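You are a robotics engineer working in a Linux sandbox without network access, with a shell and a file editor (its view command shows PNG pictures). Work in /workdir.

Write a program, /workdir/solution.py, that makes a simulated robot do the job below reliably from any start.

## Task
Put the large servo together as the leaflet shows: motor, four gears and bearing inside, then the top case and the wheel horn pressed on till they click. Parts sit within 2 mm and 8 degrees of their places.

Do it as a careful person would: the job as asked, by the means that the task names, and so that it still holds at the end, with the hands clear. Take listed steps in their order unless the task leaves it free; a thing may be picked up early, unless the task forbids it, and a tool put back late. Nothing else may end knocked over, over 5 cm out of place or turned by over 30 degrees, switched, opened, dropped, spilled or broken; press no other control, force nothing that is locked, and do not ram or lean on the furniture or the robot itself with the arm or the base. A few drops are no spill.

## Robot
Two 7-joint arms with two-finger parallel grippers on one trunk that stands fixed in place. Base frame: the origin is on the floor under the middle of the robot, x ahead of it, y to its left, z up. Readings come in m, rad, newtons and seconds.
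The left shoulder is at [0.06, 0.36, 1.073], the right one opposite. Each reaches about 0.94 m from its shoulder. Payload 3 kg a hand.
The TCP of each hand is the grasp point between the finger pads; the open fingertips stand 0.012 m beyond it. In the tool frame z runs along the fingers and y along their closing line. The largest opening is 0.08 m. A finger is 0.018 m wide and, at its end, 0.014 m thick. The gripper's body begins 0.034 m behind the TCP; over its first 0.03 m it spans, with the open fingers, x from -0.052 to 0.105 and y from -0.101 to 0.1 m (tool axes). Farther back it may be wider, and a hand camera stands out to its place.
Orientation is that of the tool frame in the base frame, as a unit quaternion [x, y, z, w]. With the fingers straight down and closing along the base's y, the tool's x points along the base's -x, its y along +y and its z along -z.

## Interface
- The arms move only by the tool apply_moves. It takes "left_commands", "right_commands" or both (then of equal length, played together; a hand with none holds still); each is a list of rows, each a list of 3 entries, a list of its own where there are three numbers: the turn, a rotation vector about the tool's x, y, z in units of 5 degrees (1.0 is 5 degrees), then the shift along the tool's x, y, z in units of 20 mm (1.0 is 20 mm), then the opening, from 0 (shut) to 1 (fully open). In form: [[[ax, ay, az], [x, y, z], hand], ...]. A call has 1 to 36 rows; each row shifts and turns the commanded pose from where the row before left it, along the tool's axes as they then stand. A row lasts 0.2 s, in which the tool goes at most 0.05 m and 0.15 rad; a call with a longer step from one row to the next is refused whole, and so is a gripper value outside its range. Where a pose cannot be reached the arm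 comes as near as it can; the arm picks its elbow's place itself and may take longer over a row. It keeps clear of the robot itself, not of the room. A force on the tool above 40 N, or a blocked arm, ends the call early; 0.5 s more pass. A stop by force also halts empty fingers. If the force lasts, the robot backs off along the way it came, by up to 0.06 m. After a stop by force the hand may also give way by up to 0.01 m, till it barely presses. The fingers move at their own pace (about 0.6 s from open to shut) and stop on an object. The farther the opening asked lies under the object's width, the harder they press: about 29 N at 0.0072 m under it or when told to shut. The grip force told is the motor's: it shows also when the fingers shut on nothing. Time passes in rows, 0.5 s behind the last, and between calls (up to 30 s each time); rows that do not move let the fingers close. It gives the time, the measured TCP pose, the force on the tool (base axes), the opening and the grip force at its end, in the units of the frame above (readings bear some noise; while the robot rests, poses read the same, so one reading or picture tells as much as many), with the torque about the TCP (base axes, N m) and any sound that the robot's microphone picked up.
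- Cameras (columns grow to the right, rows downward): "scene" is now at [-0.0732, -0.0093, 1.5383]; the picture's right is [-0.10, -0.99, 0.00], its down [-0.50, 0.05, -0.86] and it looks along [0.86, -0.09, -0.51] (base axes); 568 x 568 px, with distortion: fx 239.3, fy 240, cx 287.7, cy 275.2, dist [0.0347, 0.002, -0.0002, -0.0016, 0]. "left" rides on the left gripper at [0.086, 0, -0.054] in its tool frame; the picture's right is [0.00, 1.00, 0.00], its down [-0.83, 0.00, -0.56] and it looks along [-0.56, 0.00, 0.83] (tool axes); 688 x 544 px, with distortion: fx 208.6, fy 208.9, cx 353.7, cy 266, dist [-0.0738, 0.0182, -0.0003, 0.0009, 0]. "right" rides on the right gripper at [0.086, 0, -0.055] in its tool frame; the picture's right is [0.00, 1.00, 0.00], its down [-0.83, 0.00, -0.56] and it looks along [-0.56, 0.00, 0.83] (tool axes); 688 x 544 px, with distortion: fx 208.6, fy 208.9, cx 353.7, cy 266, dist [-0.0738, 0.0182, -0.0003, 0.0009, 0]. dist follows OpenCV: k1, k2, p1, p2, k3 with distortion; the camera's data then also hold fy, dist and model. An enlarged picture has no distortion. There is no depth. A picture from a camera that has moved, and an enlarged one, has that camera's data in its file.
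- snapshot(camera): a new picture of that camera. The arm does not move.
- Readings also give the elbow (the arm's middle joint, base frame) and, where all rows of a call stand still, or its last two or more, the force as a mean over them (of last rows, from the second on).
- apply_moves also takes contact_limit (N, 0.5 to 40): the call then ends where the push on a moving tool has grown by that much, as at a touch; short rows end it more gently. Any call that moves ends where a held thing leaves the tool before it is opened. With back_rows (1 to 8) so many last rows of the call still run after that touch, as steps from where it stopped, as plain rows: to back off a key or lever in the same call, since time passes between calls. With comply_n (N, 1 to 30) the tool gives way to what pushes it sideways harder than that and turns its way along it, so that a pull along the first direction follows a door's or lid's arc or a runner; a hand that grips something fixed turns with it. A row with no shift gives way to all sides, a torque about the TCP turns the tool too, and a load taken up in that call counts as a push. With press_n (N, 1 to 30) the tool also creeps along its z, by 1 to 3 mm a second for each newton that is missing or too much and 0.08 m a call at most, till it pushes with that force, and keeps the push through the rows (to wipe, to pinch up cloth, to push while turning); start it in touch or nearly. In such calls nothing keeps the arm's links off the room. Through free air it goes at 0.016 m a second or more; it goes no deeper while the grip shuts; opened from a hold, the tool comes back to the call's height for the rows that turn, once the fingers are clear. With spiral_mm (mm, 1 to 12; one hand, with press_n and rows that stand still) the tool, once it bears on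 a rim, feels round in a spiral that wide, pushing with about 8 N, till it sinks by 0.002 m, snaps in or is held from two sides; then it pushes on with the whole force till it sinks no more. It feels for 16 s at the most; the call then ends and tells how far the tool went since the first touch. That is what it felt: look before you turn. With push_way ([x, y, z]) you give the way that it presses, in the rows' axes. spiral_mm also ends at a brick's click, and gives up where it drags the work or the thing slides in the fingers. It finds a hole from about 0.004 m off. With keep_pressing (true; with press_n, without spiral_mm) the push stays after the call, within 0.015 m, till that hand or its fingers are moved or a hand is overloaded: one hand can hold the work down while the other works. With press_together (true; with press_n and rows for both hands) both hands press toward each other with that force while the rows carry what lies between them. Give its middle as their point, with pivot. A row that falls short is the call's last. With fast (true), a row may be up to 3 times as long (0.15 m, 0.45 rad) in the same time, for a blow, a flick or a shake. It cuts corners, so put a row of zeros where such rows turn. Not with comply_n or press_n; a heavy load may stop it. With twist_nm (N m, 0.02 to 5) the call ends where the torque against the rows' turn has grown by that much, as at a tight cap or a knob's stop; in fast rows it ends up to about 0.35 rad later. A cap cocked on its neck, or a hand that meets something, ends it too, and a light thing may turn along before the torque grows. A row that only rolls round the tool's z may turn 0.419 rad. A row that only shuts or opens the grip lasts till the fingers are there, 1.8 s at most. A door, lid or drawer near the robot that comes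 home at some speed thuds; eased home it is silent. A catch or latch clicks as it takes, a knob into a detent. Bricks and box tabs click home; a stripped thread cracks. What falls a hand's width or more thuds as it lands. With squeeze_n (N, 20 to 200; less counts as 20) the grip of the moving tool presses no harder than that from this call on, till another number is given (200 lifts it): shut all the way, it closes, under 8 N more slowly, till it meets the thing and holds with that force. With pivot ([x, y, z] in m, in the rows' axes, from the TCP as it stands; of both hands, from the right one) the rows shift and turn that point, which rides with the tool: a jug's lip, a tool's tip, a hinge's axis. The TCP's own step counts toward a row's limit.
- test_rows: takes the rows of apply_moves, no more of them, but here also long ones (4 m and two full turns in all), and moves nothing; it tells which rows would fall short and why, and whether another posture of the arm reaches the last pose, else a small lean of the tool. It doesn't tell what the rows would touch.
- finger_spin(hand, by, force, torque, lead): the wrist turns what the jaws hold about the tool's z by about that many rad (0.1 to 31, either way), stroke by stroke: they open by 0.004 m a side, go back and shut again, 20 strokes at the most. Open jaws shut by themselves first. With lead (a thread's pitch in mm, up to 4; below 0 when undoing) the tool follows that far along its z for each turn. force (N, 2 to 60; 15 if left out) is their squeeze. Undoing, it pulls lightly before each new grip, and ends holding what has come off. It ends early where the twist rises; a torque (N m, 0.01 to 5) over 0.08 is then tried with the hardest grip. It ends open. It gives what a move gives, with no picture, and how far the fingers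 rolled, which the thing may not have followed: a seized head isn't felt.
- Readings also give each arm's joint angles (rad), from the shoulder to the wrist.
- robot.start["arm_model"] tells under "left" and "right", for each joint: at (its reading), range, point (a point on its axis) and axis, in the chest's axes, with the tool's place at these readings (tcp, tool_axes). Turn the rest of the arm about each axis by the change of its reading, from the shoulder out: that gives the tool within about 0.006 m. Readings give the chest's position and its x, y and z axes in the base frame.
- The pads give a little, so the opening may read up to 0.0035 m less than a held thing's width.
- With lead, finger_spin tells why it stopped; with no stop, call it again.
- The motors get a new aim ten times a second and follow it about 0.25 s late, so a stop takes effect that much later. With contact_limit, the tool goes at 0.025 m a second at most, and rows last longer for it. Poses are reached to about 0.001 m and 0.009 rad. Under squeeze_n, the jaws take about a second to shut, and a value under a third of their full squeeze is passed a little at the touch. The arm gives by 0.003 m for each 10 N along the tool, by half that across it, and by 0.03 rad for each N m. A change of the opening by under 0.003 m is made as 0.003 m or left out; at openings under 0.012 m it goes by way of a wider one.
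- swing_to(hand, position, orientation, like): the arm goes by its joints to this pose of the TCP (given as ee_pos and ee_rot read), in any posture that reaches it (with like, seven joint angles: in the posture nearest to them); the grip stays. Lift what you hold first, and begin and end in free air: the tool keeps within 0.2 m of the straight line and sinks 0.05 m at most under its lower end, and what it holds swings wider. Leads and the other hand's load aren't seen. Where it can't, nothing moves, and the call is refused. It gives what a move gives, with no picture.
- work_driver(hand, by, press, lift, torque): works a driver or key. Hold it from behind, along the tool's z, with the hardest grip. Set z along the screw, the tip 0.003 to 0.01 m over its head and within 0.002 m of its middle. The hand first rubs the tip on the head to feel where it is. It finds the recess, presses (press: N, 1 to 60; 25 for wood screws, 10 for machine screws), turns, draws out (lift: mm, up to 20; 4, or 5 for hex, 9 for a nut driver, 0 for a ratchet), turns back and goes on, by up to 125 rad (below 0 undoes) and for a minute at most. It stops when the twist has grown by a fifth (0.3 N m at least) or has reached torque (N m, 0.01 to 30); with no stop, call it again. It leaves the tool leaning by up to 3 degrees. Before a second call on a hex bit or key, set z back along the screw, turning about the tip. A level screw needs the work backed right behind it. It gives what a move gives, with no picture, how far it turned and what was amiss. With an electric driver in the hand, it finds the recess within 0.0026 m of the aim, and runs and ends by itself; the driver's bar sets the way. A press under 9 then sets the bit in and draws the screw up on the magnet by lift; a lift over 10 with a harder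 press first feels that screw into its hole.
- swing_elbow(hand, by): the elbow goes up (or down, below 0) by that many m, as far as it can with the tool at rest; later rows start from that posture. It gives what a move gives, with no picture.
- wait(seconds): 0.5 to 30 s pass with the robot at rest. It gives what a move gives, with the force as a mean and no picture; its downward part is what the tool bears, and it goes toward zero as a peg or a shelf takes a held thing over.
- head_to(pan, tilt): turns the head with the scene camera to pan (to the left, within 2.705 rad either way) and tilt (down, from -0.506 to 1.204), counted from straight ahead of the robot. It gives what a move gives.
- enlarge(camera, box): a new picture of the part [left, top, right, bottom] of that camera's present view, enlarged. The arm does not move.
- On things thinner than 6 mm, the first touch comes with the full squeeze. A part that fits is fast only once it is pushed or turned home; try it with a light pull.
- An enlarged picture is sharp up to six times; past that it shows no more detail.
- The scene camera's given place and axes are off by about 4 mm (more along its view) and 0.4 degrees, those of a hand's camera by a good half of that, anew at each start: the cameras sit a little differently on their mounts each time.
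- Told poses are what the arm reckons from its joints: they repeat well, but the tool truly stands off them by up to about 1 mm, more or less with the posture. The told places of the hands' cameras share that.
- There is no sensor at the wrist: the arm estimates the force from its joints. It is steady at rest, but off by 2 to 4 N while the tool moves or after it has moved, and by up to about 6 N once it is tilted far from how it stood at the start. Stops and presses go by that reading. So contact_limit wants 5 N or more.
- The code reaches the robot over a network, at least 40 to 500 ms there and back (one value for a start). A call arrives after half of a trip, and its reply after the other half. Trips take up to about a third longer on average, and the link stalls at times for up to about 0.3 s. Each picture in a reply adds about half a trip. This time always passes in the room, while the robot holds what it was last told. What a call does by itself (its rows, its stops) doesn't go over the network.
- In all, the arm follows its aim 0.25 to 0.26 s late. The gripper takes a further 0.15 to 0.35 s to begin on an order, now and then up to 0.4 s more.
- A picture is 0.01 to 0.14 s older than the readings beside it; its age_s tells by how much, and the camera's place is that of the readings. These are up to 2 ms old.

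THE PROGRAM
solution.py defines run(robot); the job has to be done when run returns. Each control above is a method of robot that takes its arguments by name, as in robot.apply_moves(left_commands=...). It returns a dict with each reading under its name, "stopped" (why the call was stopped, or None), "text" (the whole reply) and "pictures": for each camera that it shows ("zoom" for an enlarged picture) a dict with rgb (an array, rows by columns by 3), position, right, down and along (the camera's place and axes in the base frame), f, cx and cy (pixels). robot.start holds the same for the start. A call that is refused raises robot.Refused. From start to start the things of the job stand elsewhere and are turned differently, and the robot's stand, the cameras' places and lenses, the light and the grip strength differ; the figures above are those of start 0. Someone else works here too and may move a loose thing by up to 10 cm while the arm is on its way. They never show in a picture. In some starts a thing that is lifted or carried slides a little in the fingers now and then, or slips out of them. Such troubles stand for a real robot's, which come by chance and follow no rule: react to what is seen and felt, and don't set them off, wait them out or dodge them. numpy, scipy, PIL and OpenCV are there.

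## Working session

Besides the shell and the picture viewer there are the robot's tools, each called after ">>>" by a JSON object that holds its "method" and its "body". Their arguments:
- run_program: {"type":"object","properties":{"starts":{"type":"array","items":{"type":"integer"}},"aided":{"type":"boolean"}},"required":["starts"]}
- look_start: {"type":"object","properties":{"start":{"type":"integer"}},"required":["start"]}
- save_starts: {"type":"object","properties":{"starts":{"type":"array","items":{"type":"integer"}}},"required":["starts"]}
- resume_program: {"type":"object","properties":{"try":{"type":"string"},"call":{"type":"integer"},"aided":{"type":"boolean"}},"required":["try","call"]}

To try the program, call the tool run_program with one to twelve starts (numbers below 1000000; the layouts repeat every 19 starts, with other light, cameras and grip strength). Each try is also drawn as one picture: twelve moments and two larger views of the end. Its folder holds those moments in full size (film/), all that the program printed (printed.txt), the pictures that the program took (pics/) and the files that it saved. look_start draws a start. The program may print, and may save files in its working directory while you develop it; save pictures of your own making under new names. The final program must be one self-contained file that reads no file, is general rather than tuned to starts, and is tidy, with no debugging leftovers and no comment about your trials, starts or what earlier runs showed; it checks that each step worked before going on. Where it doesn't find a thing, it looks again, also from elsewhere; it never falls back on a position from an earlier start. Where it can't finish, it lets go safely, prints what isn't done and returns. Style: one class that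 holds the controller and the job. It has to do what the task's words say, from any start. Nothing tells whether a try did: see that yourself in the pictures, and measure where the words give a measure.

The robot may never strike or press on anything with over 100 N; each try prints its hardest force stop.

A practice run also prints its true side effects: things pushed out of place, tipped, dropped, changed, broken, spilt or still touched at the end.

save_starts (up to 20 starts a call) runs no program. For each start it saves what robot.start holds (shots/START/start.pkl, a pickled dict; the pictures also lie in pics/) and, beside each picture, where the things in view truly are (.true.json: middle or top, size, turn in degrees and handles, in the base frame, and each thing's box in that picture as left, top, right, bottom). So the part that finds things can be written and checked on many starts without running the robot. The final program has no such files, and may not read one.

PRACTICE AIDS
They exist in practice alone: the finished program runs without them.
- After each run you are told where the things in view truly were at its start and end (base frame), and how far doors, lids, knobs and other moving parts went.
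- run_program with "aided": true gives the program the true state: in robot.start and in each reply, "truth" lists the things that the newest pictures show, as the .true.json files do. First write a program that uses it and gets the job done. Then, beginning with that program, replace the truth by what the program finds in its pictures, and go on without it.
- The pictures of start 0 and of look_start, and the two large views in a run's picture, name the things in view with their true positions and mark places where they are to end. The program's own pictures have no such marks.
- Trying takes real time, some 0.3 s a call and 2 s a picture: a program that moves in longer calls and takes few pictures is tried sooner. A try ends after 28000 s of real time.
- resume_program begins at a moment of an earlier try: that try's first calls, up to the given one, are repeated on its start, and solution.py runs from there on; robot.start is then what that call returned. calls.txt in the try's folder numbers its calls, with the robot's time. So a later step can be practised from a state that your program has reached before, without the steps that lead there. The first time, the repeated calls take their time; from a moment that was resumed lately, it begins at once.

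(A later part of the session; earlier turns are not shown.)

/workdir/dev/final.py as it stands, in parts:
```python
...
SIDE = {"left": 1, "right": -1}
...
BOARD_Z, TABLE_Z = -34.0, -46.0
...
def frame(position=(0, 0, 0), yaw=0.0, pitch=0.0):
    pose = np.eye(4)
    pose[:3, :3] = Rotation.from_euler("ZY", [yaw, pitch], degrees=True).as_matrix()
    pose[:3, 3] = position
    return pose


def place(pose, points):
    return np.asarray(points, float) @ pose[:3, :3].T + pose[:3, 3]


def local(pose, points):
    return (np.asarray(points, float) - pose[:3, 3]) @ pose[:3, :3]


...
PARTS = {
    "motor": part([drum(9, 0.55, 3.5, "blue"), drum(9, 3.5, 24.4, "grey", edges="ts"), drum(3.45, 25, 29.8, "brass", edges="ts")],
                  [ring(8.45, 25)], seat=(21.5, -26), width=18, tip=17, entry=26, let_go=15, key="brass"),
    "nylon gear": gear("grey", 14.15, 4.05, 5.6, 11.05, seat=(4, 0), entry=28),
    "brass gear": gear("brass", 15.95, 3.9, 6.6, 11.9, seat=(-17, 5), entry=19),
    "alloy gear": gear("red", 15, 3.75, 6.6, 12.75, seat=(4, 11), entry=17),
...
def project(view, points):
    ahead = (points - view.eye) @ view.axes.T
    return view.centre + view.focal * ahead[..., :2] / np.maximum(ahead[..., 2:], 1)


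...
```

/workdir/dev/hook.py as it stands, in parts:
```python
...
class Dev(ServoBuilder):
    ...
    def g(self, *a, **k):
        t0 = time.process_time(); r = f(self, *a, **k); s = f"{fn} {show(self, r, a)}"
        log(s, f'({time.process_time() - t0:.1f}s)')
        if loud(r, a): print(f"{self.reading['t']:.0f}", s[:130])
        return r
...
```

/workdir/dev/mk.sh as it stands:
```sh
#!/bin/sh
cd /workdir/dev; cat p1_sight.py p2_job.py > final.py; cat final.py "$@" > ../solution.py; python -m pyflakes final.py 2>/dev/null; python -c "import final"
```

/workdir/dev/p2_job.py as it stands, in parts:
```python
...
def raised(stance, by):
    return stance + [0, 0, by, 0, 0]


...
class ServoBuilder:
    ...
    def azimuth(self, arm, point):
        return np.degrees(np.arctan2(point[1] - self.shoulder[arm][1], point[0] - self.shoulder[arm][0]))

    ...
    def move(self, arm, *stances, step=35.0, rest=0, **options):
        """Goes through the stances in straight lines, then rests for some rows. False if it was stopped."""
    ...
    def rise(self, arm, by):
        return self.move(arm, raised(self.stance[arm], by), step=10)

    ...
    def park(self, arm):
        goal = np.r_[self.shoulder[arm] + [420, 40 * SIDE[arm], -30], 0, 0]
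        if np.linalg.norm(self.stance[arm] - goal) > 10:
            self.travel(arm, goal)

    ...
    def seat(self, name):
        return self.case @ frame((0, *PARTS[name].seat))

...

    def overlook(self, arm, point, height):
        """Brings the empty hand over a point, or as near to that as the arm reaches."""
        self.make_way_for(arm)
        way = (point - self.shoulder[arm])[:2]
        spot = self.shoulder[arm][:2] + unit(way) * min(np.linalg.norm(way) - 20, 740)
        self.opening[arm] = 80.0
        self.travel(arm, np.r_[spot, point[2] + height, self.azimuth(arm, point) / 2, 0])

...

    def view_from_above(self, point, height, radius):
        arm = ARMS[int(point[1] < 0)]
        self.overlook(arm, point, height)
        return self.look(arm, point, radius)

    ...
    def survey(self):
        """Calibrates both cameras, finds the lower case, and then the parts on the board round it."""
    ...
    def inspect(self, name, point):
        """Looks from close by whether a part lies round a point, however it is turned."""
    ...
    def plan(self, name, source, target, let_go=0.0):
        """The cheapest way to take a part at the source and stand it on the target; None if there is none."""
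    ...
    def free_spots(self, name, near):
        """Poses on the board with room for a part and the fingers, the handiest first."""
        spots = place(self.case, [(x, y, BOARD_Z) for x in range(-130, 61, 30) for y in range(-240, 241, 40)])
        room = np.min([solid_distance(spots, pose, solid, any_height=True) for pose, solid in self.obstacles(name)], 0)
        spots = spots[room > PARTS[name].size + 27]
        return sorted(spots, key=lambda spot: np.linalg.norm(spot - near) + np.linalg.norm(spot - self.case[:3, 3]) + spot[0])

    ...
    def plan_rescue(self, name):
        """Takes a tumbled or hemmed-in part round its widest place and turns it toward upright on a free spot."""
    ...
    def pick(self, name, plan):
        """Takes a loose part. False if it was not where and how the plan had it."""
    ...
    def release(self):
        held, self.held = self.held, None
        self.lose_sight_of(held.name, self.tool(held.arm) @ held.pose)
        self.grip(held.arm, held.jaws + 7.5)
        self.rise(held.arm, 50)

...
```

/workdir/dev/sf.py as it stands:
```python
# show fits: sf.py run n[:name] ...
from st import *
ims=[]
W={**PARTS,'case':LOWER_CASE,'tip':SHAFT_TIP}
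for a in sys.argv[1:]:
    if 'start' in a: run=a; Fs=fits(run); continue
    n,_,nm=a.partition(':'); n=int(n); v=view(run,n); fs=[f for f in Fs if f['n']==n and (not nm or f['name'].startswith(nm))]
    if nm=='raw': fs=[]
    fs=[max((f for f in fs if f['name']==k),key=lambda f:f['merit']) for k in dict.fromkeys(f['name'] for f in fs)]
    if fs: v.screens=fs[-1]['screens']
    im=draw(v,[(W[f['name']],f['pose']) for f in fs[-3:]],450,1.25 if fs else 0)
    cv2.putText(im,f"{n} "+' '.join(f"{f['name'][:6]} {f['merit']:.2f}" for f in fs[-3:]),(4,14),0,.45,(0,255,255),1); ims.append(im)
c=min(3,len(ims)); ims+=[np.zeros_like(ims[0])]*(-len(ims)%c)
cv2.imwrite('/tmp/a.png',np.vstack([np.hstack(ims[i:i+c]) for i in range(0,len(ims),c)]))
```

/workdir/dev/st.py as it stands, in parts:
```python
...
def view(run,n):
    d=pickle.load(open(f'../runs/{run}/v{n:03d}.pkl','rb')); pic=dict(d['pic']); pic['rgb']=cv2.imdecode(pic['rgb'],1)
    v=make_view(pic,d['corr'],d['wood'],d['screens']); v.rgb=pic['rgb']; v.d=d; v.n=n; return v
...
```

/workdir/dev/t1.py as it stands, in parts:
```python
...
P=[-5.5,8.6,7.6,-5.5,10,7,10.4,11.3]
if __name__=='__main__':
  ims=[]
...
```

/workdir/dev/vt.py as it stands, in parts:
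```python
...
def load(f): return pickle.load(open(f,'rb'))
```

>>> {"method": "run_program", "body": {"starts": [2,8]}}

```text
start 2: the program ran to its end; ended at 1108 s after 479 calls; force stops 0; side effects: none; picture: runs/018_start2/film.png
truly, at the start (base frame, m): servo motor middle [0.659, -0.153, 0.767], turned 147.0 degrees; nylon gear middle [0.815, 0.175, 0.766], turned -90.0 degrees; brass gear middle [0.705, 0.09, 0.766], turned -90.0 degrees; alloy gear middle [0.815, 0.085, 0.767], turned -90.0 degrees; output gear middle [0.705, 0.18, 0.774], turned -90.0 degrees; ball bearing middle [0.705, -0.155, 0.764], turned -90.0 degrees; servo top case middle [0.868, -0.248, 0.77], turned -123.0 degrees; wheel horn middle [0.673, -0.267, 0.759], turned -132.0 degrees; gear grease jar middle [0.64, 0.32, 0.769], turned -90.0 degrees; canopy polish bottle middle [0.715, 0.32, 0.789], turned -90.0 degrees; lower servo case middle [0.775, -0.04, 0.783], turned -90.0 degrees; servo building board middle [0.755, -0.04, 0.754], turned -90.0 degrees; folded teal t-shirt middle [0.688, -0.485, 0.771], turned -89.0 degrees
truly, at the end (base frame, m): servo motor middle [0.776, -0.018, 0.775], turned 117.0 degrees; nylon gear middle [0.776, -0.036, 0.791], turned 114.0 degrees; brass gear middle [0.776, -0.056, 0.797], turned 164.0 degrees; alloy gear middle [0.776, -0.036, 0.803], turned -173.0 degrees; output gear middle [0.776, -0.057, 0.817], turned -93.0 degrees; ball bearing middle [0.77, -0.115, 0.76], turned 131.0 degrees; servo top case middle [0.868, -0.248, 0.77], turned -123.0 degrees; wheel horn middle [0.673, -0.267, 0.759], turned -132.0 degrees; gear grease jar middle [0.64, 0.32, 0.769], turned -90.0 degrees; folded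 teal t-shirt middle [0.688, -0.485, 0.771], turned -89.0 degrees; canopy polish bottle middle [0.715, 0.32, 0.789], turned -90.0 degrees; folded teal t-shirt middle [0.697, -0.492, 0.75], turned -91.0 degrees; red towel middle [0.73, 0.487, 0.763], its own corners [[0.682, 0.47, 0.745], [0.672, 0.405, 0.746], [0.792, 0.502, 0.745], [0.777, 0.589, 0.752]], 21% lying open; caddy middle [0.745, 0.485, 0.756], turned -90.0 degrees; bearing oil bottle middle [0.79, 0.32, 0.78], turned -90.0 degrees
 right cost 40 pick [ 772. -114.  767.   68.  -18.] put []
922 pick bearing False right cost 40 pick [ 772. -114.  767.   68.  -18.] put [] jaws 24.4
928 inspect v97 bearing [ 772. -114.  756.] True [ 772. -113.  760.] tilt 144
928 plan_regrasp bearing None
928 plan_rescue bearing right cost 37 pick [ 772. -114.  767.   68.  -27.] put []
939 pick bearing False right cost 37 pick [ 772. -114.  767.   68.  -27.] put [] jaws 24.8
945 inspect v99 bearing [ 772. -115.  757.] True [ 773. -112.  758.] tilt 90
945 plan_regrasp bearing None
945 plan_rescue bearing right cost 15 pick [ 767. -118.  767.   41.  -27.] put []
961 pick bearing False right cost 15 pick [ 767. -118.  767.   41.  -27.] put [] jaws 24.3
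967 inspect v102 top case [ 867. -249.  771.] True [ 869. -249.  751.] tilt 0
974 inspect v103 horn [ 673. -267.  760.] True [ 674. -267.  752.] tilt 0
979 inspect v104 bearing [ 769. -115.  759.] True [ 771. -113.  762.] tilt 143
979 plan_regrasp bearing None
979 plan_rescue bearing right cost 35 pick [ 770. -115.  767.   72.  -27.] put []
990 pick bearing False right cost 35 pick [ 770. -115.  767.   72.  -27.] put [] jaws 24.6
997 inspect v106 bearing [ 770. -115.  759.] False False
1010 inspect v108 bearing [ 867. -212.  754.] False False
1019 inspect v109 bearing [ 832. -263.  756.] True [ 834. -244.  754.] tilt 57
1019 plan_regrasp bearing None
1019 plan_rescue bearing right cost 34 pick [ 833. -243.  766.  -33.   -8.] put []
1036 pick bearing False right cost 34 pick [ 833. -243.  766.  -33.   -8.] put [] jaws 24.5
1041 inspect v112 top case [ 869. -249.  769.] True [ 869. -249.  751.] tilt 0
1048 inspect v113 horn [ 674. -267.  759.] True [ 674. -267.  752.] tilt 0
1053 inspect v114 bearing [ 836. -246.  752.] True [ 835. -244.  753.] tilt 55
1053 plan_regrasp bearing None
1053 plan_rescue bearing right cost 33 pick [ 833. -243.  766.  -33.   -8.] put []
1074 pick bearing False right cost 33 pick [ 833. -243.  766.  -33.   -8.] put [] jaws 24.8
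1079 inspect v117 bearing [ 837. -244.  753.] True [ 830. -281.  759.] tilt 71
1079 plan_regrasp bearing None
1079 plan_rescue bearing None
1090 inspect v118 bearing [ 832. -278.  761.] True [ 830. -282.  759.] tilt 64
1090 plan_regrasp bearing None
1090 plan_rescue bearing right cost 39 pick [ 828. -284.  766.   57.   -8.] put []
1102 pick bearing False right cost 39 pick [ 828. -284.  766.   57.   -8.] put [] jaws 24.5
Stopped: the bearing could not be put into its place. Not fitted: bearing, top case, horn.

start 8: the program ran to its end; ended at 675 s after 231 calls; force stops 0; side effects: none; picture: runs/018_start8/film.png
truly, at the start (base frame, m): servo motor middle [0.697, -0.015, 0.767], turned -57.0 degrees; nylon gear middle [0.815, 0.225, 0.766], turned -90.0 degrees; brass gear middle [0.705, 0.14, 0.766], turned -90.0 degrees; alloy gear middle [0.815, 0.135, 0.767], turned -90.0 degrees; output gear middle [0.705, 0.23, 0.774], turned -90.0 degrees; ball bearing middle [0.705, -0.105, 0.764], turned -90.0 degrees; servo top case middle [0.813, -0.249, 0.77], turned -25.0 degrees; wheel horn middle [0.614, -0.192, 0.759], turned -38.0 degrees; gear grease jar middle [0.64, 0.37, 0.769], turned -90.0 degrees; canopy polish bottle middle [0.715, 0.37, 0.789], turned -90.0 degrees; folded teal t-shirt middle [0.688, -0.435, 0.771], turned -89.0 degrees; bearing oil bottle middle [0.79, 0.37, 0.78], turned -90.0 degrees; folded teal t-shirt middle [0.697, -0.442, 0.75], turned -91.0 degrees
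truly, at the end (base frame, m): servo motor middle [0.775, 0.031, 0.775], turned 2.0 degrees; nylon gear middle [0.775, 0.013, 0.791], turned 126.0 degrees; brass gear middle [0.775, -0.008, 0.797], turned -130.0 degrees; alloy gear middle [0.847, 0.019, 0.761], turned -36.0 degrees; output gear middle [0.705, 0.23, 0.774], turned -90.0 degrees; ball bearing middle [0.705, -0.105, 0.764], turned -90.0 degrees; servo top case middle [0.813, -0.249, 0.77], turned -25.0 degrees; wheel horn middle [0.614, -0.192, 0.759], turned -38.0 degrees; gear grease jar middle [0.64, 0.37, 0.769], turned -90.0 degrees; folded teal t-shirt middle [0.688, -0.435, 0.771], turned -89.0 degrees; canopy polish bottle middle [0.715, 0.37, 0.789], turned -90.0 degrees; folded teal t-shirt middle [0.697, -0.442, 0.75], turned -91.0 degrees; red towel middle [0.73, 0.537, 0.763], its own corners [[0.682, 0.52, 0.745], [0.672, 0.455, 0.746], [0.792, 0.552, 0.745], [0.777, 0.639, 0.752]], 21% lying open; bearing oil bottle middle [0.79, 0.37, 0.78], turned -90.0 degrees; caddy middle [0.745, 0.535, 0.756], turned -90.0 degrees
124 TESTDROP motor [767.  27. 828.]
132 sight_seated motor None
142 inspect v14 motor [767.  27. 843.] False False
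185 inspect v16 motor [709.  -9. 765.] True [710.  -9. 751.] tilt 0
268 TESTDROP nylon gear [790.  96. 788.]
276 inspect v27 nylon gear [790.  96. 793.] True [794. 115. 750.] tilt 0
340 TESTDROP brass gear [744.  55. 806.]
348 inspect v38 brass gear [744.  55. 812.] True [728.  91. 751.] tilt 0
399 TESTDROP alloy gear [778.  20. 829.]
407 sight_seated alloy gear None
413 inspect v51 alloy gear [778.  20. 835.] True [845.  23. 768.] tilt 134
413 plan_regrasp alloy gear None
413 plan_rescue alloy gear None
444 inspect v52 alloy gear [841.  21. 764.] True [849.  23. 765.] tilt 133
444 plan_regrasp alloy gear None
444 plan_rescue alloy gear None
476 inspect v53 alloy gear [845.  20. 760.] True [849.  23. 765.] tilt 132
476 plan_regrasp alloy gear None
476 plan_rescue alloy gear None
498 inspect v54 alloy gear [845.  20. 761.] True [849.  23. 765.] tilt 132
498 plan_regrasp alloy gear None
498 plan_rescue alloy gear None
521 inspect v55 alloy gear [845.  20. 761.] True [849.  23. 765.] tilt 132
521 plan_regrasp alloy gear None
521 plan_rescue alloy gear None
543 inspect v56 alloy gear [845.  20. 760.] True [848.  23. 765.] tilt 132
543 plan_regrasp alloy gear None
543 plan_rescue alloy gear None
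565 inspect v57 alloy gear [844.  20. 761.] True [847.  23. 766.] tilt 132
565 plan_regrasp alloy gear None
565 plan_rescue alloy gear None
589 inspect v58 alloy gear [843.  21. 762.] True [849.  22. 765.] tilt 132
589 plan_regrasp alloy gear None
589 plan_rescue alloy gear None
612 inspect v59 alloy gear [845.  20. 760.] True [849.  23. 765.] tilt 132
612 plan_regrasp alloy gear None
612 plan_rescue alloy gear None
632 inspect v60 alloy gear [845.  20. 761.] True [848.  23. 765.] tilt 133
632 plan_regrasp alloy gear None
632 plan_rescue alloy gear None
651 inspect v61 alloy gear [844.  20. 761.] True [847.  24. 767.] tilt 132
651 plan_regrasp alloy gear None
651 plan_rescue alloy gear None
Stopped: the alloy gear could not be put into its place. Not fitted: alloy gear, output gear, bearing, top case, horn.
```

```bash
cd /workdir/dev; grep -E "TESTDROP|^[ 0-9.]+ (inspect|pick|plan_resc|stop)" ../runs/018_start2/log.txt | cut -c1-140 | awk '$1<925' | tail -42
```

```text
 262.1 pick nylon gear True left cost 6 pick [817. 174. 780.  20. -20.] put [775. -34. 806. -70. -20.] jaws 8.3 (0.8s)
 266.4 TESTDROP nylon gear
 274.8 inspect v29 nylon gear [792.  54. 796.] True [794.  66. 751.] tilt 0 (13.3s)
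 299.9 pick nylon gear True left cost 12 pick [794.  65. 770.  40. -20.] put [775. -34. 806. -70. -20.] jaws 8.7 (0.8s)
 343.3 pick brass gear True right cost 3 pick [707.  90. 779.  30.  -8.] put [774. -59. 809.  80.  -8.] jaws 10.3 (1.0s)
 347.2 TESTDROP brass gear
 362.5 inspect v40 brass gear [744.   5. 812.] True [738.  22. 764.] tilt 142 (37.9s)
 362.5 plan_rescue brass gear right cost 49 pick [738.  21. 766.  89.  -8.] put [] (0.1s)
 410.1 pick brass gear True right cost 49 pick [738.  21. 766.  89.  -8.] put [] jaws 29.5 (1.4s)
 429.4 inspect v43 brass gear [650.  -1. 766.] True [633.  -1. 762.] tilt 178 (14.7s)
 429.4 plan_rescue brass gear left cost 57 pick [ 633.   -1.  768. -100.  -27.] put [] (2.5s)
 465.0 pick brass gear True left cost 57 pick [ 633.   -1.  768. -100.  -27.] put [] jaws 29.7 (1.3s)
 482.8 inspect v46 brass gear [650.   0. 768.] True [643.  -2. 766.] tilt 89 (16.7s)
 482.8 plan_rescue brass gear left cost 4 pick [ 645.   -1.  770. -158.  -27.] put [] (0.2s)
 514.5 pick brass gear True left cost 4 pick [ 645.   -1.  770. -158.  -27.] put [] jaws 29.6 (1.4s)
 535.7 inspect v49 brass gear [645.  -1. 773.] True [645.  -1. 751.] tilt 0 (1.0s)
 547.3 pick brass gear True right cost 3 pick [645.  -1. 769.  30.  -8.] put [774. -59. 809.  80.  -8.] jaws 10.8 (0.9s)
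 563.5   stop stopped in row 9 (right hand): the force on the tool changed by as much as was asked; the  short [-0.75 -0.07 -1.81] [-0.3 -2.
 587.4 pick alloy gear True left cost 6 pick [813.  85. 780. -20. -20.] put [774. -35. 816. -70. -20.] jaws 10.2 (1.0s)
 591.9 TESTDROP alloy gear
 610.9 inspect v62 alloy gear [775. -35. 837.] True [779. -21. 792.] tilt 25 (20.6s)
 643.2 pick alloy gear True right cost 10 pick [780. -15. 811.  81. -17.] put [773. -39. 817.  51. -42.] jaws 10.7 (1.1s)
 675.6 pick output gear True right cost 6 pick [704. 179. 786.  40. -27.] put [774. -57. 830.  30. -27.] jaws 7.2 (0.7s)
 679.7 TESTDROP output gear
 694.6 inspect v73 output gear [739.  68. 797.] True [733.  85. 751.] tilt 0 (10.4s)
 722.4 pick output gear True right cost 3 pick [732.  85. 777.  30. -14.] put [774. -57. 829.  30. -14.] jaws 7.3 (0.6s)
 754.5 pick bearing True right cost 9 pick [ 706. -155.  775.   20.   -8.] put [776. -56. 824.  50.  -8.] jaws 14.5 (0.6s)
 759.2 TESTDROP bearing
 768.3 inspect v84 bearing [770. -65. 849.] True [749. -46. 816.] tilt 162 (12.2s)
 768.3 plan_rescue bearing left cost 50 pick [743. -44. 817. -23. -27.] put [] (0.2s)
 791.4 pick bearing False left cost 50 pick [743. -44. 817. -23. -27.] put [] jaws 24.8 (0.4s)
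 802.9 inspect v86 bearing [748. -46. 813.] True [741. -62. 788.] tilt 81 (14.8s)
 802.9 plan_rescue bearing right cost 16 pick [739. -62. 792. 182.  -8.] put [] (0.2s)
 833.3 pick bearing False right cost 16 pick [739. -62. 792. 182.  -8.] put [] jaws 25.0 (0.1s)
 842.5 inspect v89 bearing [745. -62. 788.] True [740. -64. 789.] tilt 79 (13.8s)
 842.5 plan_rescue bearing right cost 14 pick [738. -64. 794. 184.  -8.] put [] (0.1s)
 871.9 pick bearing False right cost 14 pick [738. -64. 794. 184.  -8.] put [] jaws 25.0 (0.1s)
 881.1 inspect v92 bearing [743. -63. 790.] False False (11.4s)
 898.9 inspect v94 bearing [ 863. -210.  757.] False False (6.2s)
 910.4 inspect v95 bearing [ 769. -112.  756.] True [ 773. -112.  759.] tilt 144 (6.5s)
 910.4 plan_rescue bearing right cost 40 pick [ 772. -114.  767.   68.  -18.] put [] (0.1s)
 921.6 pick bearing False right cost 40 pick [ 772. -114.  767.   68.  -18.] put [] jaws 24.4 (0.4s)
```

```bash
cd /workdir/dev; sed -i "s/if nm=='raw': fs=\[\]/if nm=='raw': fs=[]\n    crop=float(__import__('os').environ.get('CROP',1.25))/; s/450,1.25 if fs/400,crop if fs/" sf.py; CROP=2.2 python sf.py 018_start2 84 86 92 95 96 109 018_start8 51 53 018_start2 40; grep -E "^[ 0-9.]+ +(search) (51|53) " ../runs/018_start8/log.txt | cut -c1-120; grep -E "^[ 0-9.]+ +(search) (95|109) | 96 sight" ../runs/018_start2/log.txt | cut -c1-120
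```

```text
 413.0     search 51 alloy gear 1 754 0.00 False (0.0s)
 413.0     search 51 alloy gear 1 769 0.42 [825.  23. 761.] tilt 0 (0.4s)
 413.0     search 51 alloy gear 1 787 0.44 [817.  27. 772.] tilt 0 (0.5s)
 413.0     search 51 alloy gear 1 803 0.38 [798.  23. 790.] tilt 0 (0.5s)
 413.0     search 51 alloy gear 145 754 0.00 False (0.0s)
 413.0     search 51 alloy gear 145 769 1.51 [845.  23. 768.] tilt 134 (8.2s)
 413.0     search 51 alloy gear 145 787 1.34 [834.  26. 776.] tilt 135 (10.8s)
 413.0     search 51 alloy gear 145 803 0.93 [797.  36. 802.] tilt 135 (7.8s)
 476.2     search 53 alloy gear 1 754 0.41 [858.  16. 742.] tilt 0 (0.4s)
 476.2     search 53 alloy gear 1 739 0.55 [882.   8. 724.] tilt 0 (0.4s)
 476.2     search 53 alloy gear 145 754 1.78 [849.  23. 765.] tilt 132 (10.0s)
 476.2     search 53 alloy gear 145 739 1.74 [851.  22. 763.] tilt 132 (8.2s)
 910.4     search 95 bearing 1 755 0.31 [ 770. -114.  751.] tilt 0 (0.3s)
 910.4     search 95 bearing 1 740 0.42 [ 793. -114.  719.] tilt 0 (0.2s)
 910.4     search 95 bearing 145 755 1.09 [ 782. -111.  746.] tilt 142 (3.0s)
 910.4     search 95 bearing 145 740 1.11 [ 773. -112.  759.] tilt 144 (3.0s)
 921.6     96 sight_loose bearing 0.51 [0.58 0.14 0.19] [ 770.84 -112.52  759.28] yaw -160.0 tilt 149.6
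 921.6     96 sight_loose bearing 0.56 [0.56 0.12 0.3 ] [ 771.82 -109.78  757.28] yaw -171.6 tilt 139.0
 921.6     96 sight_loose bearing 0.61 [0.57 0.1  0.39] [ 772.28 -108.42  756.36] yaw -179.3 tilt 140.5
1019.3     search 109 bearing 1 755 0.28 [ 836. -267.  749.] tilt 0 (0.2s)
1019.3     search 109 bearing 1 740 0.24 [ 838. -270.  751.] tilt 0 (0.2s)
1019.3     search 109 bearing 145 755 1.24 [ 834. -244.  754.] tilt 57 (4.0s)
1019.3     search 109 bearing 145 740 0.55 [ 840. -275.  748.] tilt 71 (2.3s)
```

View /tmp/a.png

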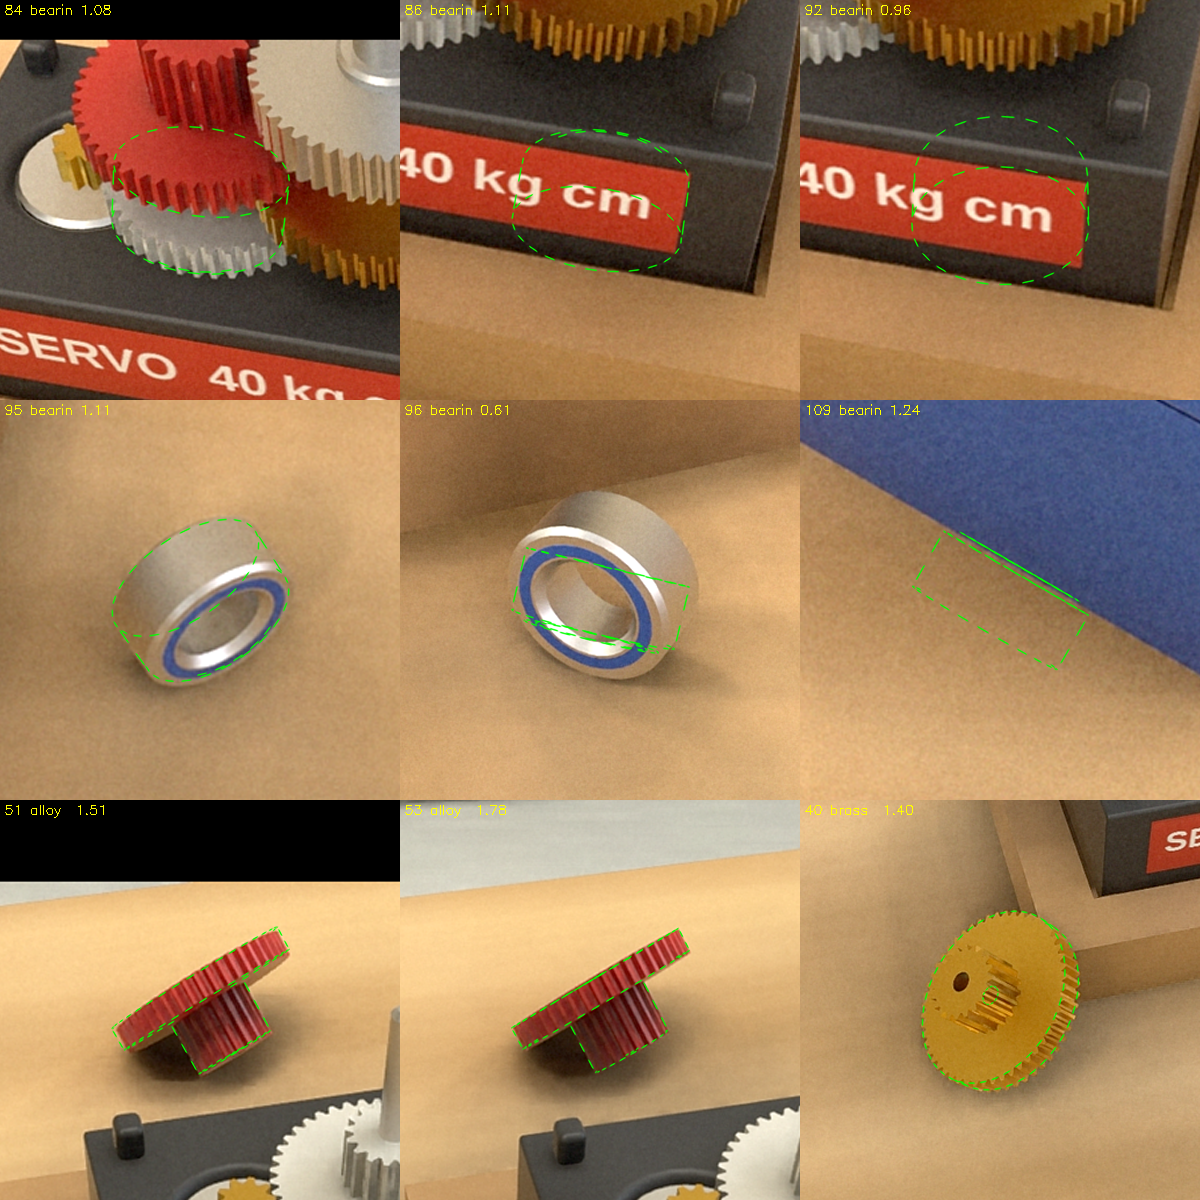

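```bash
cd /workdir/dev; python - <<'EOF'
s=open('p2_job.py').read()
s=s.replace("def overlook(self, arm, point, height):","def overlook(self, arm, point, height, turn=0):").replace("self.azimuth(arm, point) / 2, 0])","self.azimuth(arm, point) / 2 + turn, 0])")
s=s.replace("def view_from_above(self, point, height, radius):","def view_from_above(self, point, height, radius, turn=0):").replace("        self.overlook(arm, point, height)\n","        self.overlook(arm, point, height, turn)\n")
open('p2_job.py','w').write(s)
EOF
cat > coll.py <<'EOF'

TRUE = {'motor': 'servo motor', 'bearing': 'ball bearing', 'top case': 'servo top case', 'horn': 'wheel horn'}
def run(robot):
    b = D.b = Dev(robot); b.survey(); rng = np.random.default_rng(int(time.time())); out = []
    def truth(n):
        t = robot.snapshot(camera='scene').get('truth'); t = t['things'] if isinstance(t, dict) else t
        return next((x for x in t if x.get('name', x.get('label')) == TRUE.get(n, n)), None)
    for n in ['bearing'] + list(PARTS):
        if n not in b.loose: continue
        p = b.plan(n, b.loose[n], b.seat(n) @ frame((0, 0, 30))) or b.plan_rescue(n)
        if not p or not b.pick(n, p): continue
        arm = p.arm
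        over = rng.random() < 0.4
        spot = place(b.case, (rng.uniform(-25, 25), rng.uniform(-45, 45), 0)) if over else b.free_spots(n, place(b.case, (rng.uniform(-90, 40), SIDE[arm] * rng.uniform(0, 120), 0)))[0]
        b.rise(arm, 60); g = np.r_[spot[:2], 850 if over else 815, b.azimuth(arm, spot) - SIDE[arm] * rng.uniform(90, 180), rng.uniform(10, 40) if over else rng.uniform(55, 85)]
        b.move(arm, np.r_[g[:2], 880, g[3], 0], raised(g, 30), g); b.release(); b.reading = robot.wait(seconds=2); b.rise(arm, 40); b.park(arm); b.last_seen.clear()
        t = truth(n)
        if t is None: print(n, 'unseen'); continue
        pt = np.r_[np.array(t['centre'][:2]) * 1000 + rng.uniform(-15, 15, 2), b.case[2, 3] + BOARD_Z + 10]
        if t['centre'][2] < .7 or pt[0] < 560: print(n, 'gone'); continue
        ns = [b.view_from_above(pt, 95, 1.3 * PARTS[n].size + 35, turn).n for turn in (45, -45)]
        ns.append(b.view_from_above(pt + np.r_[rng.uniform(-60, 60, 2), 0], 170, 140).n)
        out.append(dict(name=n, truth=t, point=pt, views=ns)); pickle.dump(out, open('cases.pkl', 'wb'))
        b.pedestals.append(np.r_[local(b.case, pt)[:2], -30])
        if n == 'bearing' and len(out) == 1: b.pedestals.pop(); b.inspect(n, pt)
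EOF
./mk.sh hook.py coll.py; python -c "
import json,glob
t=json.load(open(glob.glob('../shots/0/pics/*scene*.true.json')[0])); t=t['things'] if isinstance(t,dict) else t; print(t[0])"
```

```text
{'name': 'servo motor', 'centre': [0.647, 0.082, 0.767], 'size': [0.018, 0.018, 0.03], 'yaw': 14.0, 'tilt': 0, 'foot_top_z': [0.752, 0.782], 'box': [245, 345, 250, 352]}
```

>>> {"method": "run_program", "body": {"starts": [4,5,6,7], "aided": true}}

```text
start 4: the program ran to its end; ended at 525 s after 253 calls; force stops 0; side effects: sv top is still touched; picture: runs/019_start4/film.png
truly, at the start (base frame, m): servo motor middle [0.668, 0.13, 0.767], turned 153.0 degrees; nylon gear middle [0.815, 0.175, 0.766], turned -90.0 degrees; brass gear middle [0.705, 0.09, 0.766], turned -90.0 degrees; alloy gear middle [0.815, 0.085, 0.767], turned -90.0 degrees; output gear middle [0.705, 0.18, 0.774], turned -90.0 degrees; ball bearing middle [0.705, -0.155, 0.764], turned -90.0 degrees; servo top case middle [0.777, -0.284, 0.77], turned -136.0 degrees; wheel horn middle [0.682, -0.322, 0.759], turned 80.0 degrees; gear grease jar middle [0.64, 0.32, 0.769], turned -90.0 degrees; canopy polish bottle middle [0.715, 0.32, 0.789], turned -90.0 degrees; bearing oil bottle middle [0.79, 0.32, 0.78], turned -90.0 degrees; red towel middle [0.73, 0.487, 0.763], its own corners [[0.682, 0.47, 0.745], [0.672, 0.405, 0.746], [0.792, 0.502, 0.745], [0.777, 0.589, 0.752]], 21% lying open; caddy middle [0.745, 0.485, 0.756], turned -90.0 degrees; lower servo case middle [0.775, -0.04, 0.783], turned -90.0 degrees; servo building board middle [0.755, -0.04, 0.754], turned -90.0 degrees; folded teal t-shirt middle [0.688, -0.485, 0.771], turned -89.0 degrees
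truly, at the end (base frame, m): servo motor middle [1.169, -0.306, 0.749], turned -13.0 degrees; nylon gear middle [0.683, 0.01, 0.765], turned 143.0 degrees; brass gear middle [0.632, -0.109, 0.76], turned -125.0 degrees; alloy gear middle [0.631, 0.011, 0.76], turned 24.0 degrees; output gear middle [0.783, -0.131, 0.761], turned -68.0 degrees; ball bearing middle [0.685, -0.056, 0.755], turned -136.0 degrees; servo top case middle [0.661, -0.204, 0.79], turned -88.0 degrees; wheel horn middle [0.682, -0.322, 0.759], turned 80.0 degrees; folded teal t-shirt middle [0.688, -0.485, 0.771], turned -89.0 degrees; folded teal t-shirt middle [0.697, -0.492, 0.75], turned -91.0 degrees; servo building board middle [0.755, -0.04, 0.754], turned -90.0 degrees; lower servo case middle [0.775, -0.04, 0.783], turned -90.0 degrees; gear grease jar middle [0.64, 0.32, 0.769], turned -90.0 degrees; shirt basket middle [0.97, -0.51, 0.77], turned -90.0 degrees; teal t-shirt middle [0.979, -0.5, 0.779], its own corners (two of the hem, then the upper outer ends) [[0.898, -0.495, 0.746], [0.974, -0.477, 0.745], [0.995, -0.598, 0.745], [0.918, -0.427, 0.747]], the middle of its top edge [1.071, -0.553, 0.746], 17% lying open; canopy polish bottle middle [0.715, 0.32, 0.789], turned -90.0 degrees
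163 inspect v15 bearing [711. -88. 762.] True [699. -84. 753.] tilt 0
525 pick horn False right cost 6 pick [ 683. -323.  768.  -80.   -8.] put [775. -57. 869.  20.  -8.] jaws 49.6

start 5: the program ran to its end; ended at 628 s after 280 calls; force stops 0; side effects: none; picture: runs/019_start5/film.png
truly, at the start (base frame, m): servo motor middle [0.627, 0.083, 0.767], turned 154.0 degrees; nylon gear middle [0.815, 0.225, 0.766], turned -90.0 degrees; brass gear middle [0.705, 0.14, 0.766], turned -90.0 degrees; alloy gear middle [0.815, 0.135, 0.767], turned -90.0 degrees; output gear middle [0.705, 0.23, 0.774], turned -90.0 degrees; ball bearing middle [0.705, -0.105, 0.764], turned -90.0 degrees; servo top case middle [0.819, -0.167, 0.77], turned -72.0 degrees; wheel horn middle [0.716, -0.275, 0.759], turned -63.0 degrees; gear grease jar middle [0.64, 0.37, 0.769], turned -90.0 degrees; canopy polish bottle middle [0.715, 0.37, 0.789], turned -90.0 degrees; bearing oil bottle middle [0.79, 0.37, 0.78], turned -90.0 degrees; folded teal t-shirt middle [0.688, -0.435, 0.771], turned -89.0 degrees; folded teal t-shirt middle [0.697, -0.442, 0.75], turned -91.0 degrees; lower servo case middle [0.775, 0.01, 0.783], turned -90.0 degrees; servo building board middle [0.755, 0.01, 0.754], turned -90.0 degrees; red towel middle [0.73, 0.537, 0.763], its own corners [[0.682, 0.52, 0.745], [0.672, 0.455, 0.746], [0.792, 0.552, 0.745], [0.777, 0.639, 0.752]], 21% lying open
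truly, at the end (base frame, m): servo motor middle [0.697, 0.05, 0.761], turned 88.0 degrees; nylon gear middle [0.628, 0.035, 0.759], turned 160.0 degrees; brass gear middle [0.632, 0.087, 0.76], turned 73.0 degrees; alloy gear middle [0.851, 0.015, 0.758], turned 97.0 degrees; output gear middle [0.624, 0.155, 0.761], turned -7.0 degrees; ball bearing middle [0.769, 0.004, 0.789], turned -95.0 degrees; servo top case middle [0.684, -0.033, 0.79], turned 4.0 degrees; wheel horn middle [0.83, 0.111, 0.759], turned 54.0 degrees; lower servo case middle [0.775, 0.01, 0.783], turned -90.0 degrees; servo building board middle [0.755, 0.01, 0.754], turned -90.0 degrees; canopy polish bottle middle [0.715, 0.37, 0.789], turned -90.0 degrees; bearing oil bottle middle [0.79, 0.37, 0.78], turned -90.0 degrees; gear grease jar middle [0.64, 0.37, 0.769], turned -90.0 degrees; servo leaflet middle [1.054, 0.016, 0.873], turned -80.0 degrees; folded teal t-shirt middle [0.688, -0.435, 0.771], turned -89.0 degrees; folded teal t-shirt middle [0.697, -0.442, 0.75], turned -91.0 degrees
189 inspect v16 bearing [675. -36. 762.] True [669. -32. 752.] tilt 0
252 plan_rescue nylon gear left cost 56 pick [814. 225. 768.  20. -27.] put []

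start 6: the program ran to its end; ended at 525 s after 224 calls; force stops 0; side effects: none; picture: runs/019_start6/film.png
truly, at the start (base frame, m): servo motor middle [0.754, 0.215, 0.767], turned -93.0 degrees; nylon gear middle [0.815, 0.225, 0.766], turned -90.0 degrees; brass gear middle [0.705, 0.14, 0.766], turned -90.0 degrees; alloy gear middle [0.815, 0.135, 0.767], turned -90.0 degrees; output gear middle [0.705, 0.23, 0.774], turned -90.0 degrees; ball bearing middle [0.705, -0.105, 0.764], turned -90.0 degrees; servo top case middle [0.612, -0.228, 0.77], turned -80.0 degrees; wheel horn middle [0.76, -0.251, 0.759], turned 135.0 degrees; gear grease jar middle [0.64, 0.37, 0.769], turned -90.0 degrees; canopy polish bottle middle [0.715, 0.37, 0.789], turned -90.0 degrees; folded teal t-shirt middle [0.688, -0.435, 0.771], turned -89.0 degrees; folded teal t-shirt middle [0.697, -0.442, 0.75], turned -91.0 degrees; bearing oil bottle middle [0.79, 0.37, 0.78], turned -90.0 degrees; lower servo case middle [0.775, 0.01, 0.783], turned -90.0 degrees; servo building board middle [0.755, 0.01, 0.754], turned -90.0 degrees; red towel middle [0.73, 0.537, 0.763], its own corners [[0.682, 0.52, 0.745], [0.672, 0.455, 0.746], [0.792, 0.552, 0.745], [0.777, 0.639, 0.752]], 21% lying open
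truly, at the end (base frame, m): servo motor middle [0.694, 0.053, 0.761], turned 100.0 degrees; nylon gear middle [0.864, 0.041, 0.759], turned 146.0 degrees; brass gear middle [0.675, 0.018, 0.758], turned 127.0 degrees; alloy gear middle [0.882, 0.01, 0.758], turned 59.0 degrees; output gear middle [0.839, 0.025, 0.761], turned 81.0 degrees; ball bearing middle [0.718, 0.008, 0.76], turned 89.0 degrees; servo top case middle [0.612, -0.228, 0.77], turned -80.0 degrees; wheel horn middle [0.66, -0.056, 0.762], turned -75.0 degrees; lower servo case middle [0.775, 0.01, 0.783], turned -90.0 degrees; servo building board middle [0.755, 0.01, 0.754], turned -90.0 degrees; gear grease jar middle [0.64, 0.37, 0.769], turned -90.0 degrees; canopy polish bottle middle [0.715, 0.37, 0.789], turned -90.0 degrees; folded teal t-shirt middle [0.688, -0.435, 0.771], turned -89.0 degrees; folded teal t-shirt middle [0.697, -0.442, 0.75], turned -91.0 degrees; red towel middle [0.73, 0.537, 0.763], its own corners [[0.682, 0.52, 0.745], [0.672, 0.455, 0.746], [0.792, 0.552, 0.745], [0.777, 0.639, 0.752]], 21% lying open; bearing oil bottle middle [0.79, 0.37, 0.78], turned -90.0 degrees
missing ['top case']
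173 inspect v15 bearing [724.  23. 761.] True [723.   8. 759.] tilt 147
457 plan_rescue bearing right cost 51 pick [717.   4. 767.  29. -18.] put []
468 pick bearing False right cost 51 pick [717.   4. 767.  29. -18.] put [] jaws 25.2

start 7: the program ran to its end; ended at 567 s after 276 calls; force stops 0; side effects: none; picture: runs/019_start7/film.png
truly, at the start (base frame, m): servo motor middle [0.858, -0.159, 0.767], turned 132.0 degrees; nylon gear middle [0.815, 0.225, 0.766], turned -90.0 degrees; brass gear middle [0.705, 0.14, 0.766], turned -90.0 degrees; alloy gear middle [0.815, 0.135, 0.767], turned -90.0 degrees; output gear middle [0.705, 0.23, 0.774], turned -90.0 degrees; ball bearing middle [0.705, -0.105, 0.764], turned -90.0 degrees; servo top case middle [0.631, -0.214, 0.77], turned 160.0 degrees; wheel horn middle [0.762, -0.276, 0.759], turned -141.0 degrees; gear grease jar middle [0.64, 0.37, 0.769], turned -90.0 degrees; folded teal t-shirt middle [0.688, -0.435, 0.771], turned -89.0 degrees; canopy polish bottle middle [0.715, 0.37, 0.789], turned -90.0 degrees
truly, at the end (base frame, m): servo motor middle [0.69, -0.035, 0.761], turned -112.0 degrees; nylon gear middle [0.671, 0.051, 0.757], turned 88.0 degrees; brass gear middle [0.854, 0.034, 0.758], turned -33.0 degrees; alloy gear middle [0.76, 0.086, 0.761], turned 83.0 degrees; output gear middle [0.644, -0.031, 0.761], turned 133.0 degrees; ball bearing middle [0.776, 0.032, 0.768], turned -180.0 degrees; servo top case middle [0.8, -0.115, 0.79], turned -62.0 degrees; wheel horn middle [0.672, -0.092, 0.762], turned 55.0 degrees; lower servo case middle [0.775, 0.01, 0.783], turned -90.0 degrees; servo building board middle [0.755, 0.01, 0.754], turned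 -90.0 degrees; gear grease jar middle [0.64, 0.37, 0.769], turned -90.0 degrees; canopy polish bottle middle [0.715, 0.37, 0.789], turned -90.0 degrees; folded teal t-shirt middle [0.688, -0.435, 0.771], turned -89.0 degrees; folded teal t-shirt middle [0.697, -0.442, 0.75], turned -91.0 degrees; red towel middle [0.73, 0.537, 0.763], its own corners [[0.682, 0.52, 0.745], [0.672, 0.455, 0.746], [0.792, 0.552, 0.745], [0.777, 0.639, 0.752]], 21% lying open; bearing oil bottle middle [0.79, 0.37, 0.78], turned -90.0 degrees
161 inspect v15 bearing [736. -29. 762.] True [725. -35. 753.] tilt 0
```

```bash
cd /workdir/dev; cat > cs.py <<'EOF'
from st import *
import glob
CASES=[dict(c,run=f.split('/')[2]) for f in sorted(glob.glob('../runs/*/cases.pkl')) for c in pickle.load(open(f,'rb'))]
if __name__=='__main__':
    ims=[]
    for k,c in enumerate(CASES):
        t=c['truth']; v=view(c['run'],c['views'][0]); m=project(v,np.array(t['centre'])*1000); r=v.focal*1.6*PARTS[c['name']].size/130+10
        M=np.array([[-100/r,0,100+100/r*m[0]],[0,-100/r,100+100/r*m[1]]]); im=cv2.warpAffine(v.rgb[...,::-1].copy(),M,(200,200),flags=cv2.INTER_AREA)
        cv2.putText(im,f"{k} {c['name'][:6]} t{t['tilt']} z{t['foot_top_z'][0]*1000:.0f}",(2,12),0,.45,(0,0,0),1); ims.append(im)
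    ims+=[np.zeros_like(ims[0])]*(-len(ims)%7); cv2.imwrite('/tmp/a.png',np.vstack([np.hstack(ims[i:i+7]) for i in range(0,len(ims),7)]))
EOF
python cs.py
```

```text
(no output)
```

View /tmp/a.png

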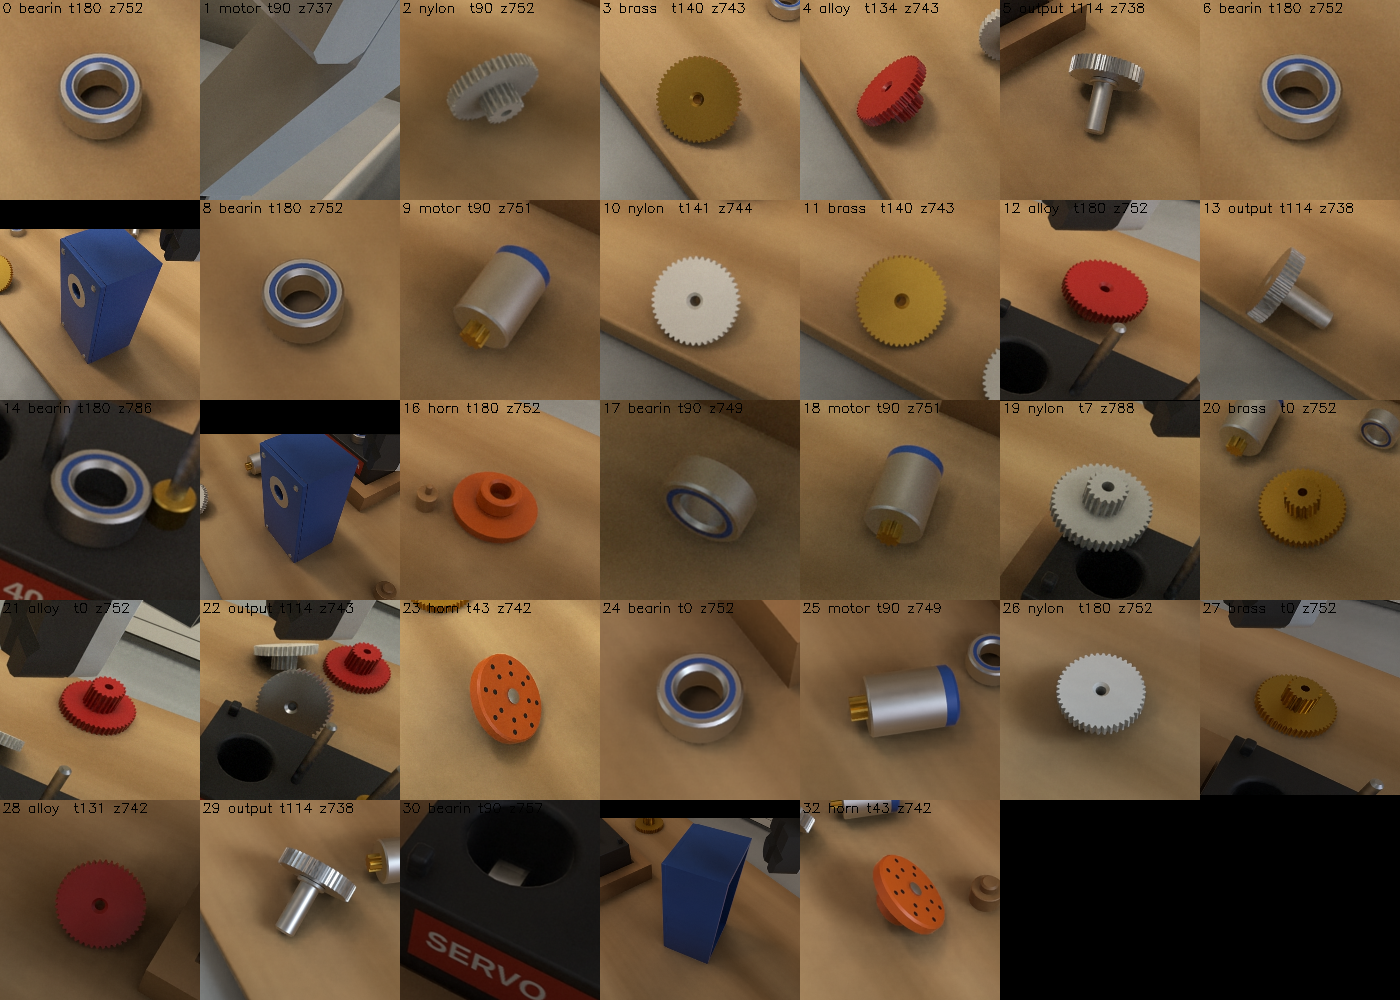

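```bash
cd /workdir/runs; grep -E " search [0-9]+ (top|nylon)|inspect" 019_start6/log.txt | head -12 | cut -c1-130; echo; grep -E " search [0-9]+ (nylon)|inspect" 019_start5/log.txt | head -12 | cut -c1-130; for r in 019_start*; do grep -E "^ +[0-9.]+ survey" $r/log.txt | sed 's/.*(\([0-9.]*s\))$/survey \1/'; done; tail -8 019_start4/log.txt | cut -c1-200
```

```text
  45.8     search 1 top case 24 751 0.13 [701. -99. 751.] tilt 0 (1.2s)
  45.8     search 2 top case 24 751 0.00 False (0.0s)
  45.8     search 3 top case 24 751 0.31 [ 906. -181.  751.] tilt 0 (1.5s)
  45.8     search 4 top case 24 751 0.32 [ 906. -181.  751.] tilt 0 (1.6s)
  68.5 inspect v7 output gear [706. 230. 773.] True [705. 230. 760.] tilt 0 (11.7s)
  68.5     search 1 nylon gear 1 759 1.01 [815. 226. 759.] tilt 0 (0.7s)
  68.5     search 2 nylon gear 1 759 0.99 [815. 226. 759.] tilt 0 (0.7s)
  68.5     search 3 nylon gear 1 759 0.54 [ 902. -187.  759.] tilt 0 (0.6s)
  68.5     search 4 nylon gear 1 759 0.53 [ 901. -199.  759.] tilt 0 (0.6s)
  88.3 inspect v8 motor [755. 216. 766.] True [754. 215. 752.] tilt 0 (17.4s)
 117.0 inspect v9 bearing [ 706. -105.  762.] True [ 705. -105.  759.] tilt 0 (0.7s)
 173.1 inspect v15 bearing [724.  23. 761.] True [723.   8. 759.] tilt 147 (19.3s)

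  66.0 inspect v7 output gear [707. 231. 774.] True [706. 230. 760.] tilt 0 (13.1s)
  66.0     search 1 nylon gear 1 760 0.97 [816. 225. 760.] tilt 0 (0.8s)
  66.0     search 2 nylon gear 1 760 0.97 [816. 225. 760.] tilt 0 (0.7s)
  66.0     search 3 nylon gear 1 760 0.73 [814. 219. 760.] tilt 0 (0.7s)
  66.0     search 4 nylon gear 1 760 0.34 [ 881. -298.  760.] tilt 0 (0.7s)
  85.0     search 8 nylon gear 1 755 1.20 [815. 225. 761.] tilt 0 (0.4s)
  85.0     search 8 nylon gear 1 740 1.20 [815. 225. 761.] tilt 0 (0.4s)
  85.0     search 8 nylon gear 145 755 1.26 [814. 225. 766.] tilt 179 (6.0s)
  85.0     search 8 nylon gear 145 740 1.26 [815. 225. 765.] tilt 179 (8.0s)
  85.0 inspect v8 nylon gear [816. 225. 766.] True [814. 225. 766.] tilt 179 (14.9s)
 106.3 inspect v9 motor [628.  83. 767.] True [628.  83. 752.] tilt 0 (17.8s)
 135.1 inspect v10 bearing [ 706. -105.  763.] True [ 705. -105.  760.] tilt 0 (0.7s)
survey 63.4s
survey 79.1s
survey 59.3s
survey 49.4s
 475.9     47 sight_loose top case 1.79 [0.78 0.5  0.91] [ 777.02 -283.43  752.2 ] yaw -46.3 tilt 0.0
 477.8   at [ 0.78 -0.08 -0.23] [-1.   0.4  2.2]
 479.5 pick top case True right cost 7 pick [ 778. -285.  781.   44.   -8.] put [776. -40. 845.  90.  -8.] jaws 41.5 (1.6s)
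 522.0     51 sight_loose horn 1.63 [0.8  0.52 0.49] [ 681.69 -323.25  752.28] yaw 35.7 tilt 0.0
 522.0     51 sight_loose horn 1.64 [0.8  0.52 0.5 ] [ 681.69 -323.27  752.25] yaw 35.6 tilt 0.0
 522.0     51 sight_loose horn 1.63 [0.8  0.52 0.49] [ 681.69 -323.24  752.28] yaw 35.6 tilt 0.0
 524.6   stop stopped in row 4 (right hand): the force on the tool changed by as much as was asked; the  short [ -1.28  -0.34 -13.79] [ 1.1 -0.5  1.7]
 524.6 pick horn False right cost 6 pick [ 683. -323.  768.  -80.   -8.] put [775. -57. 869.  20.  -8.] jaws 49.6 (0.8s)
```

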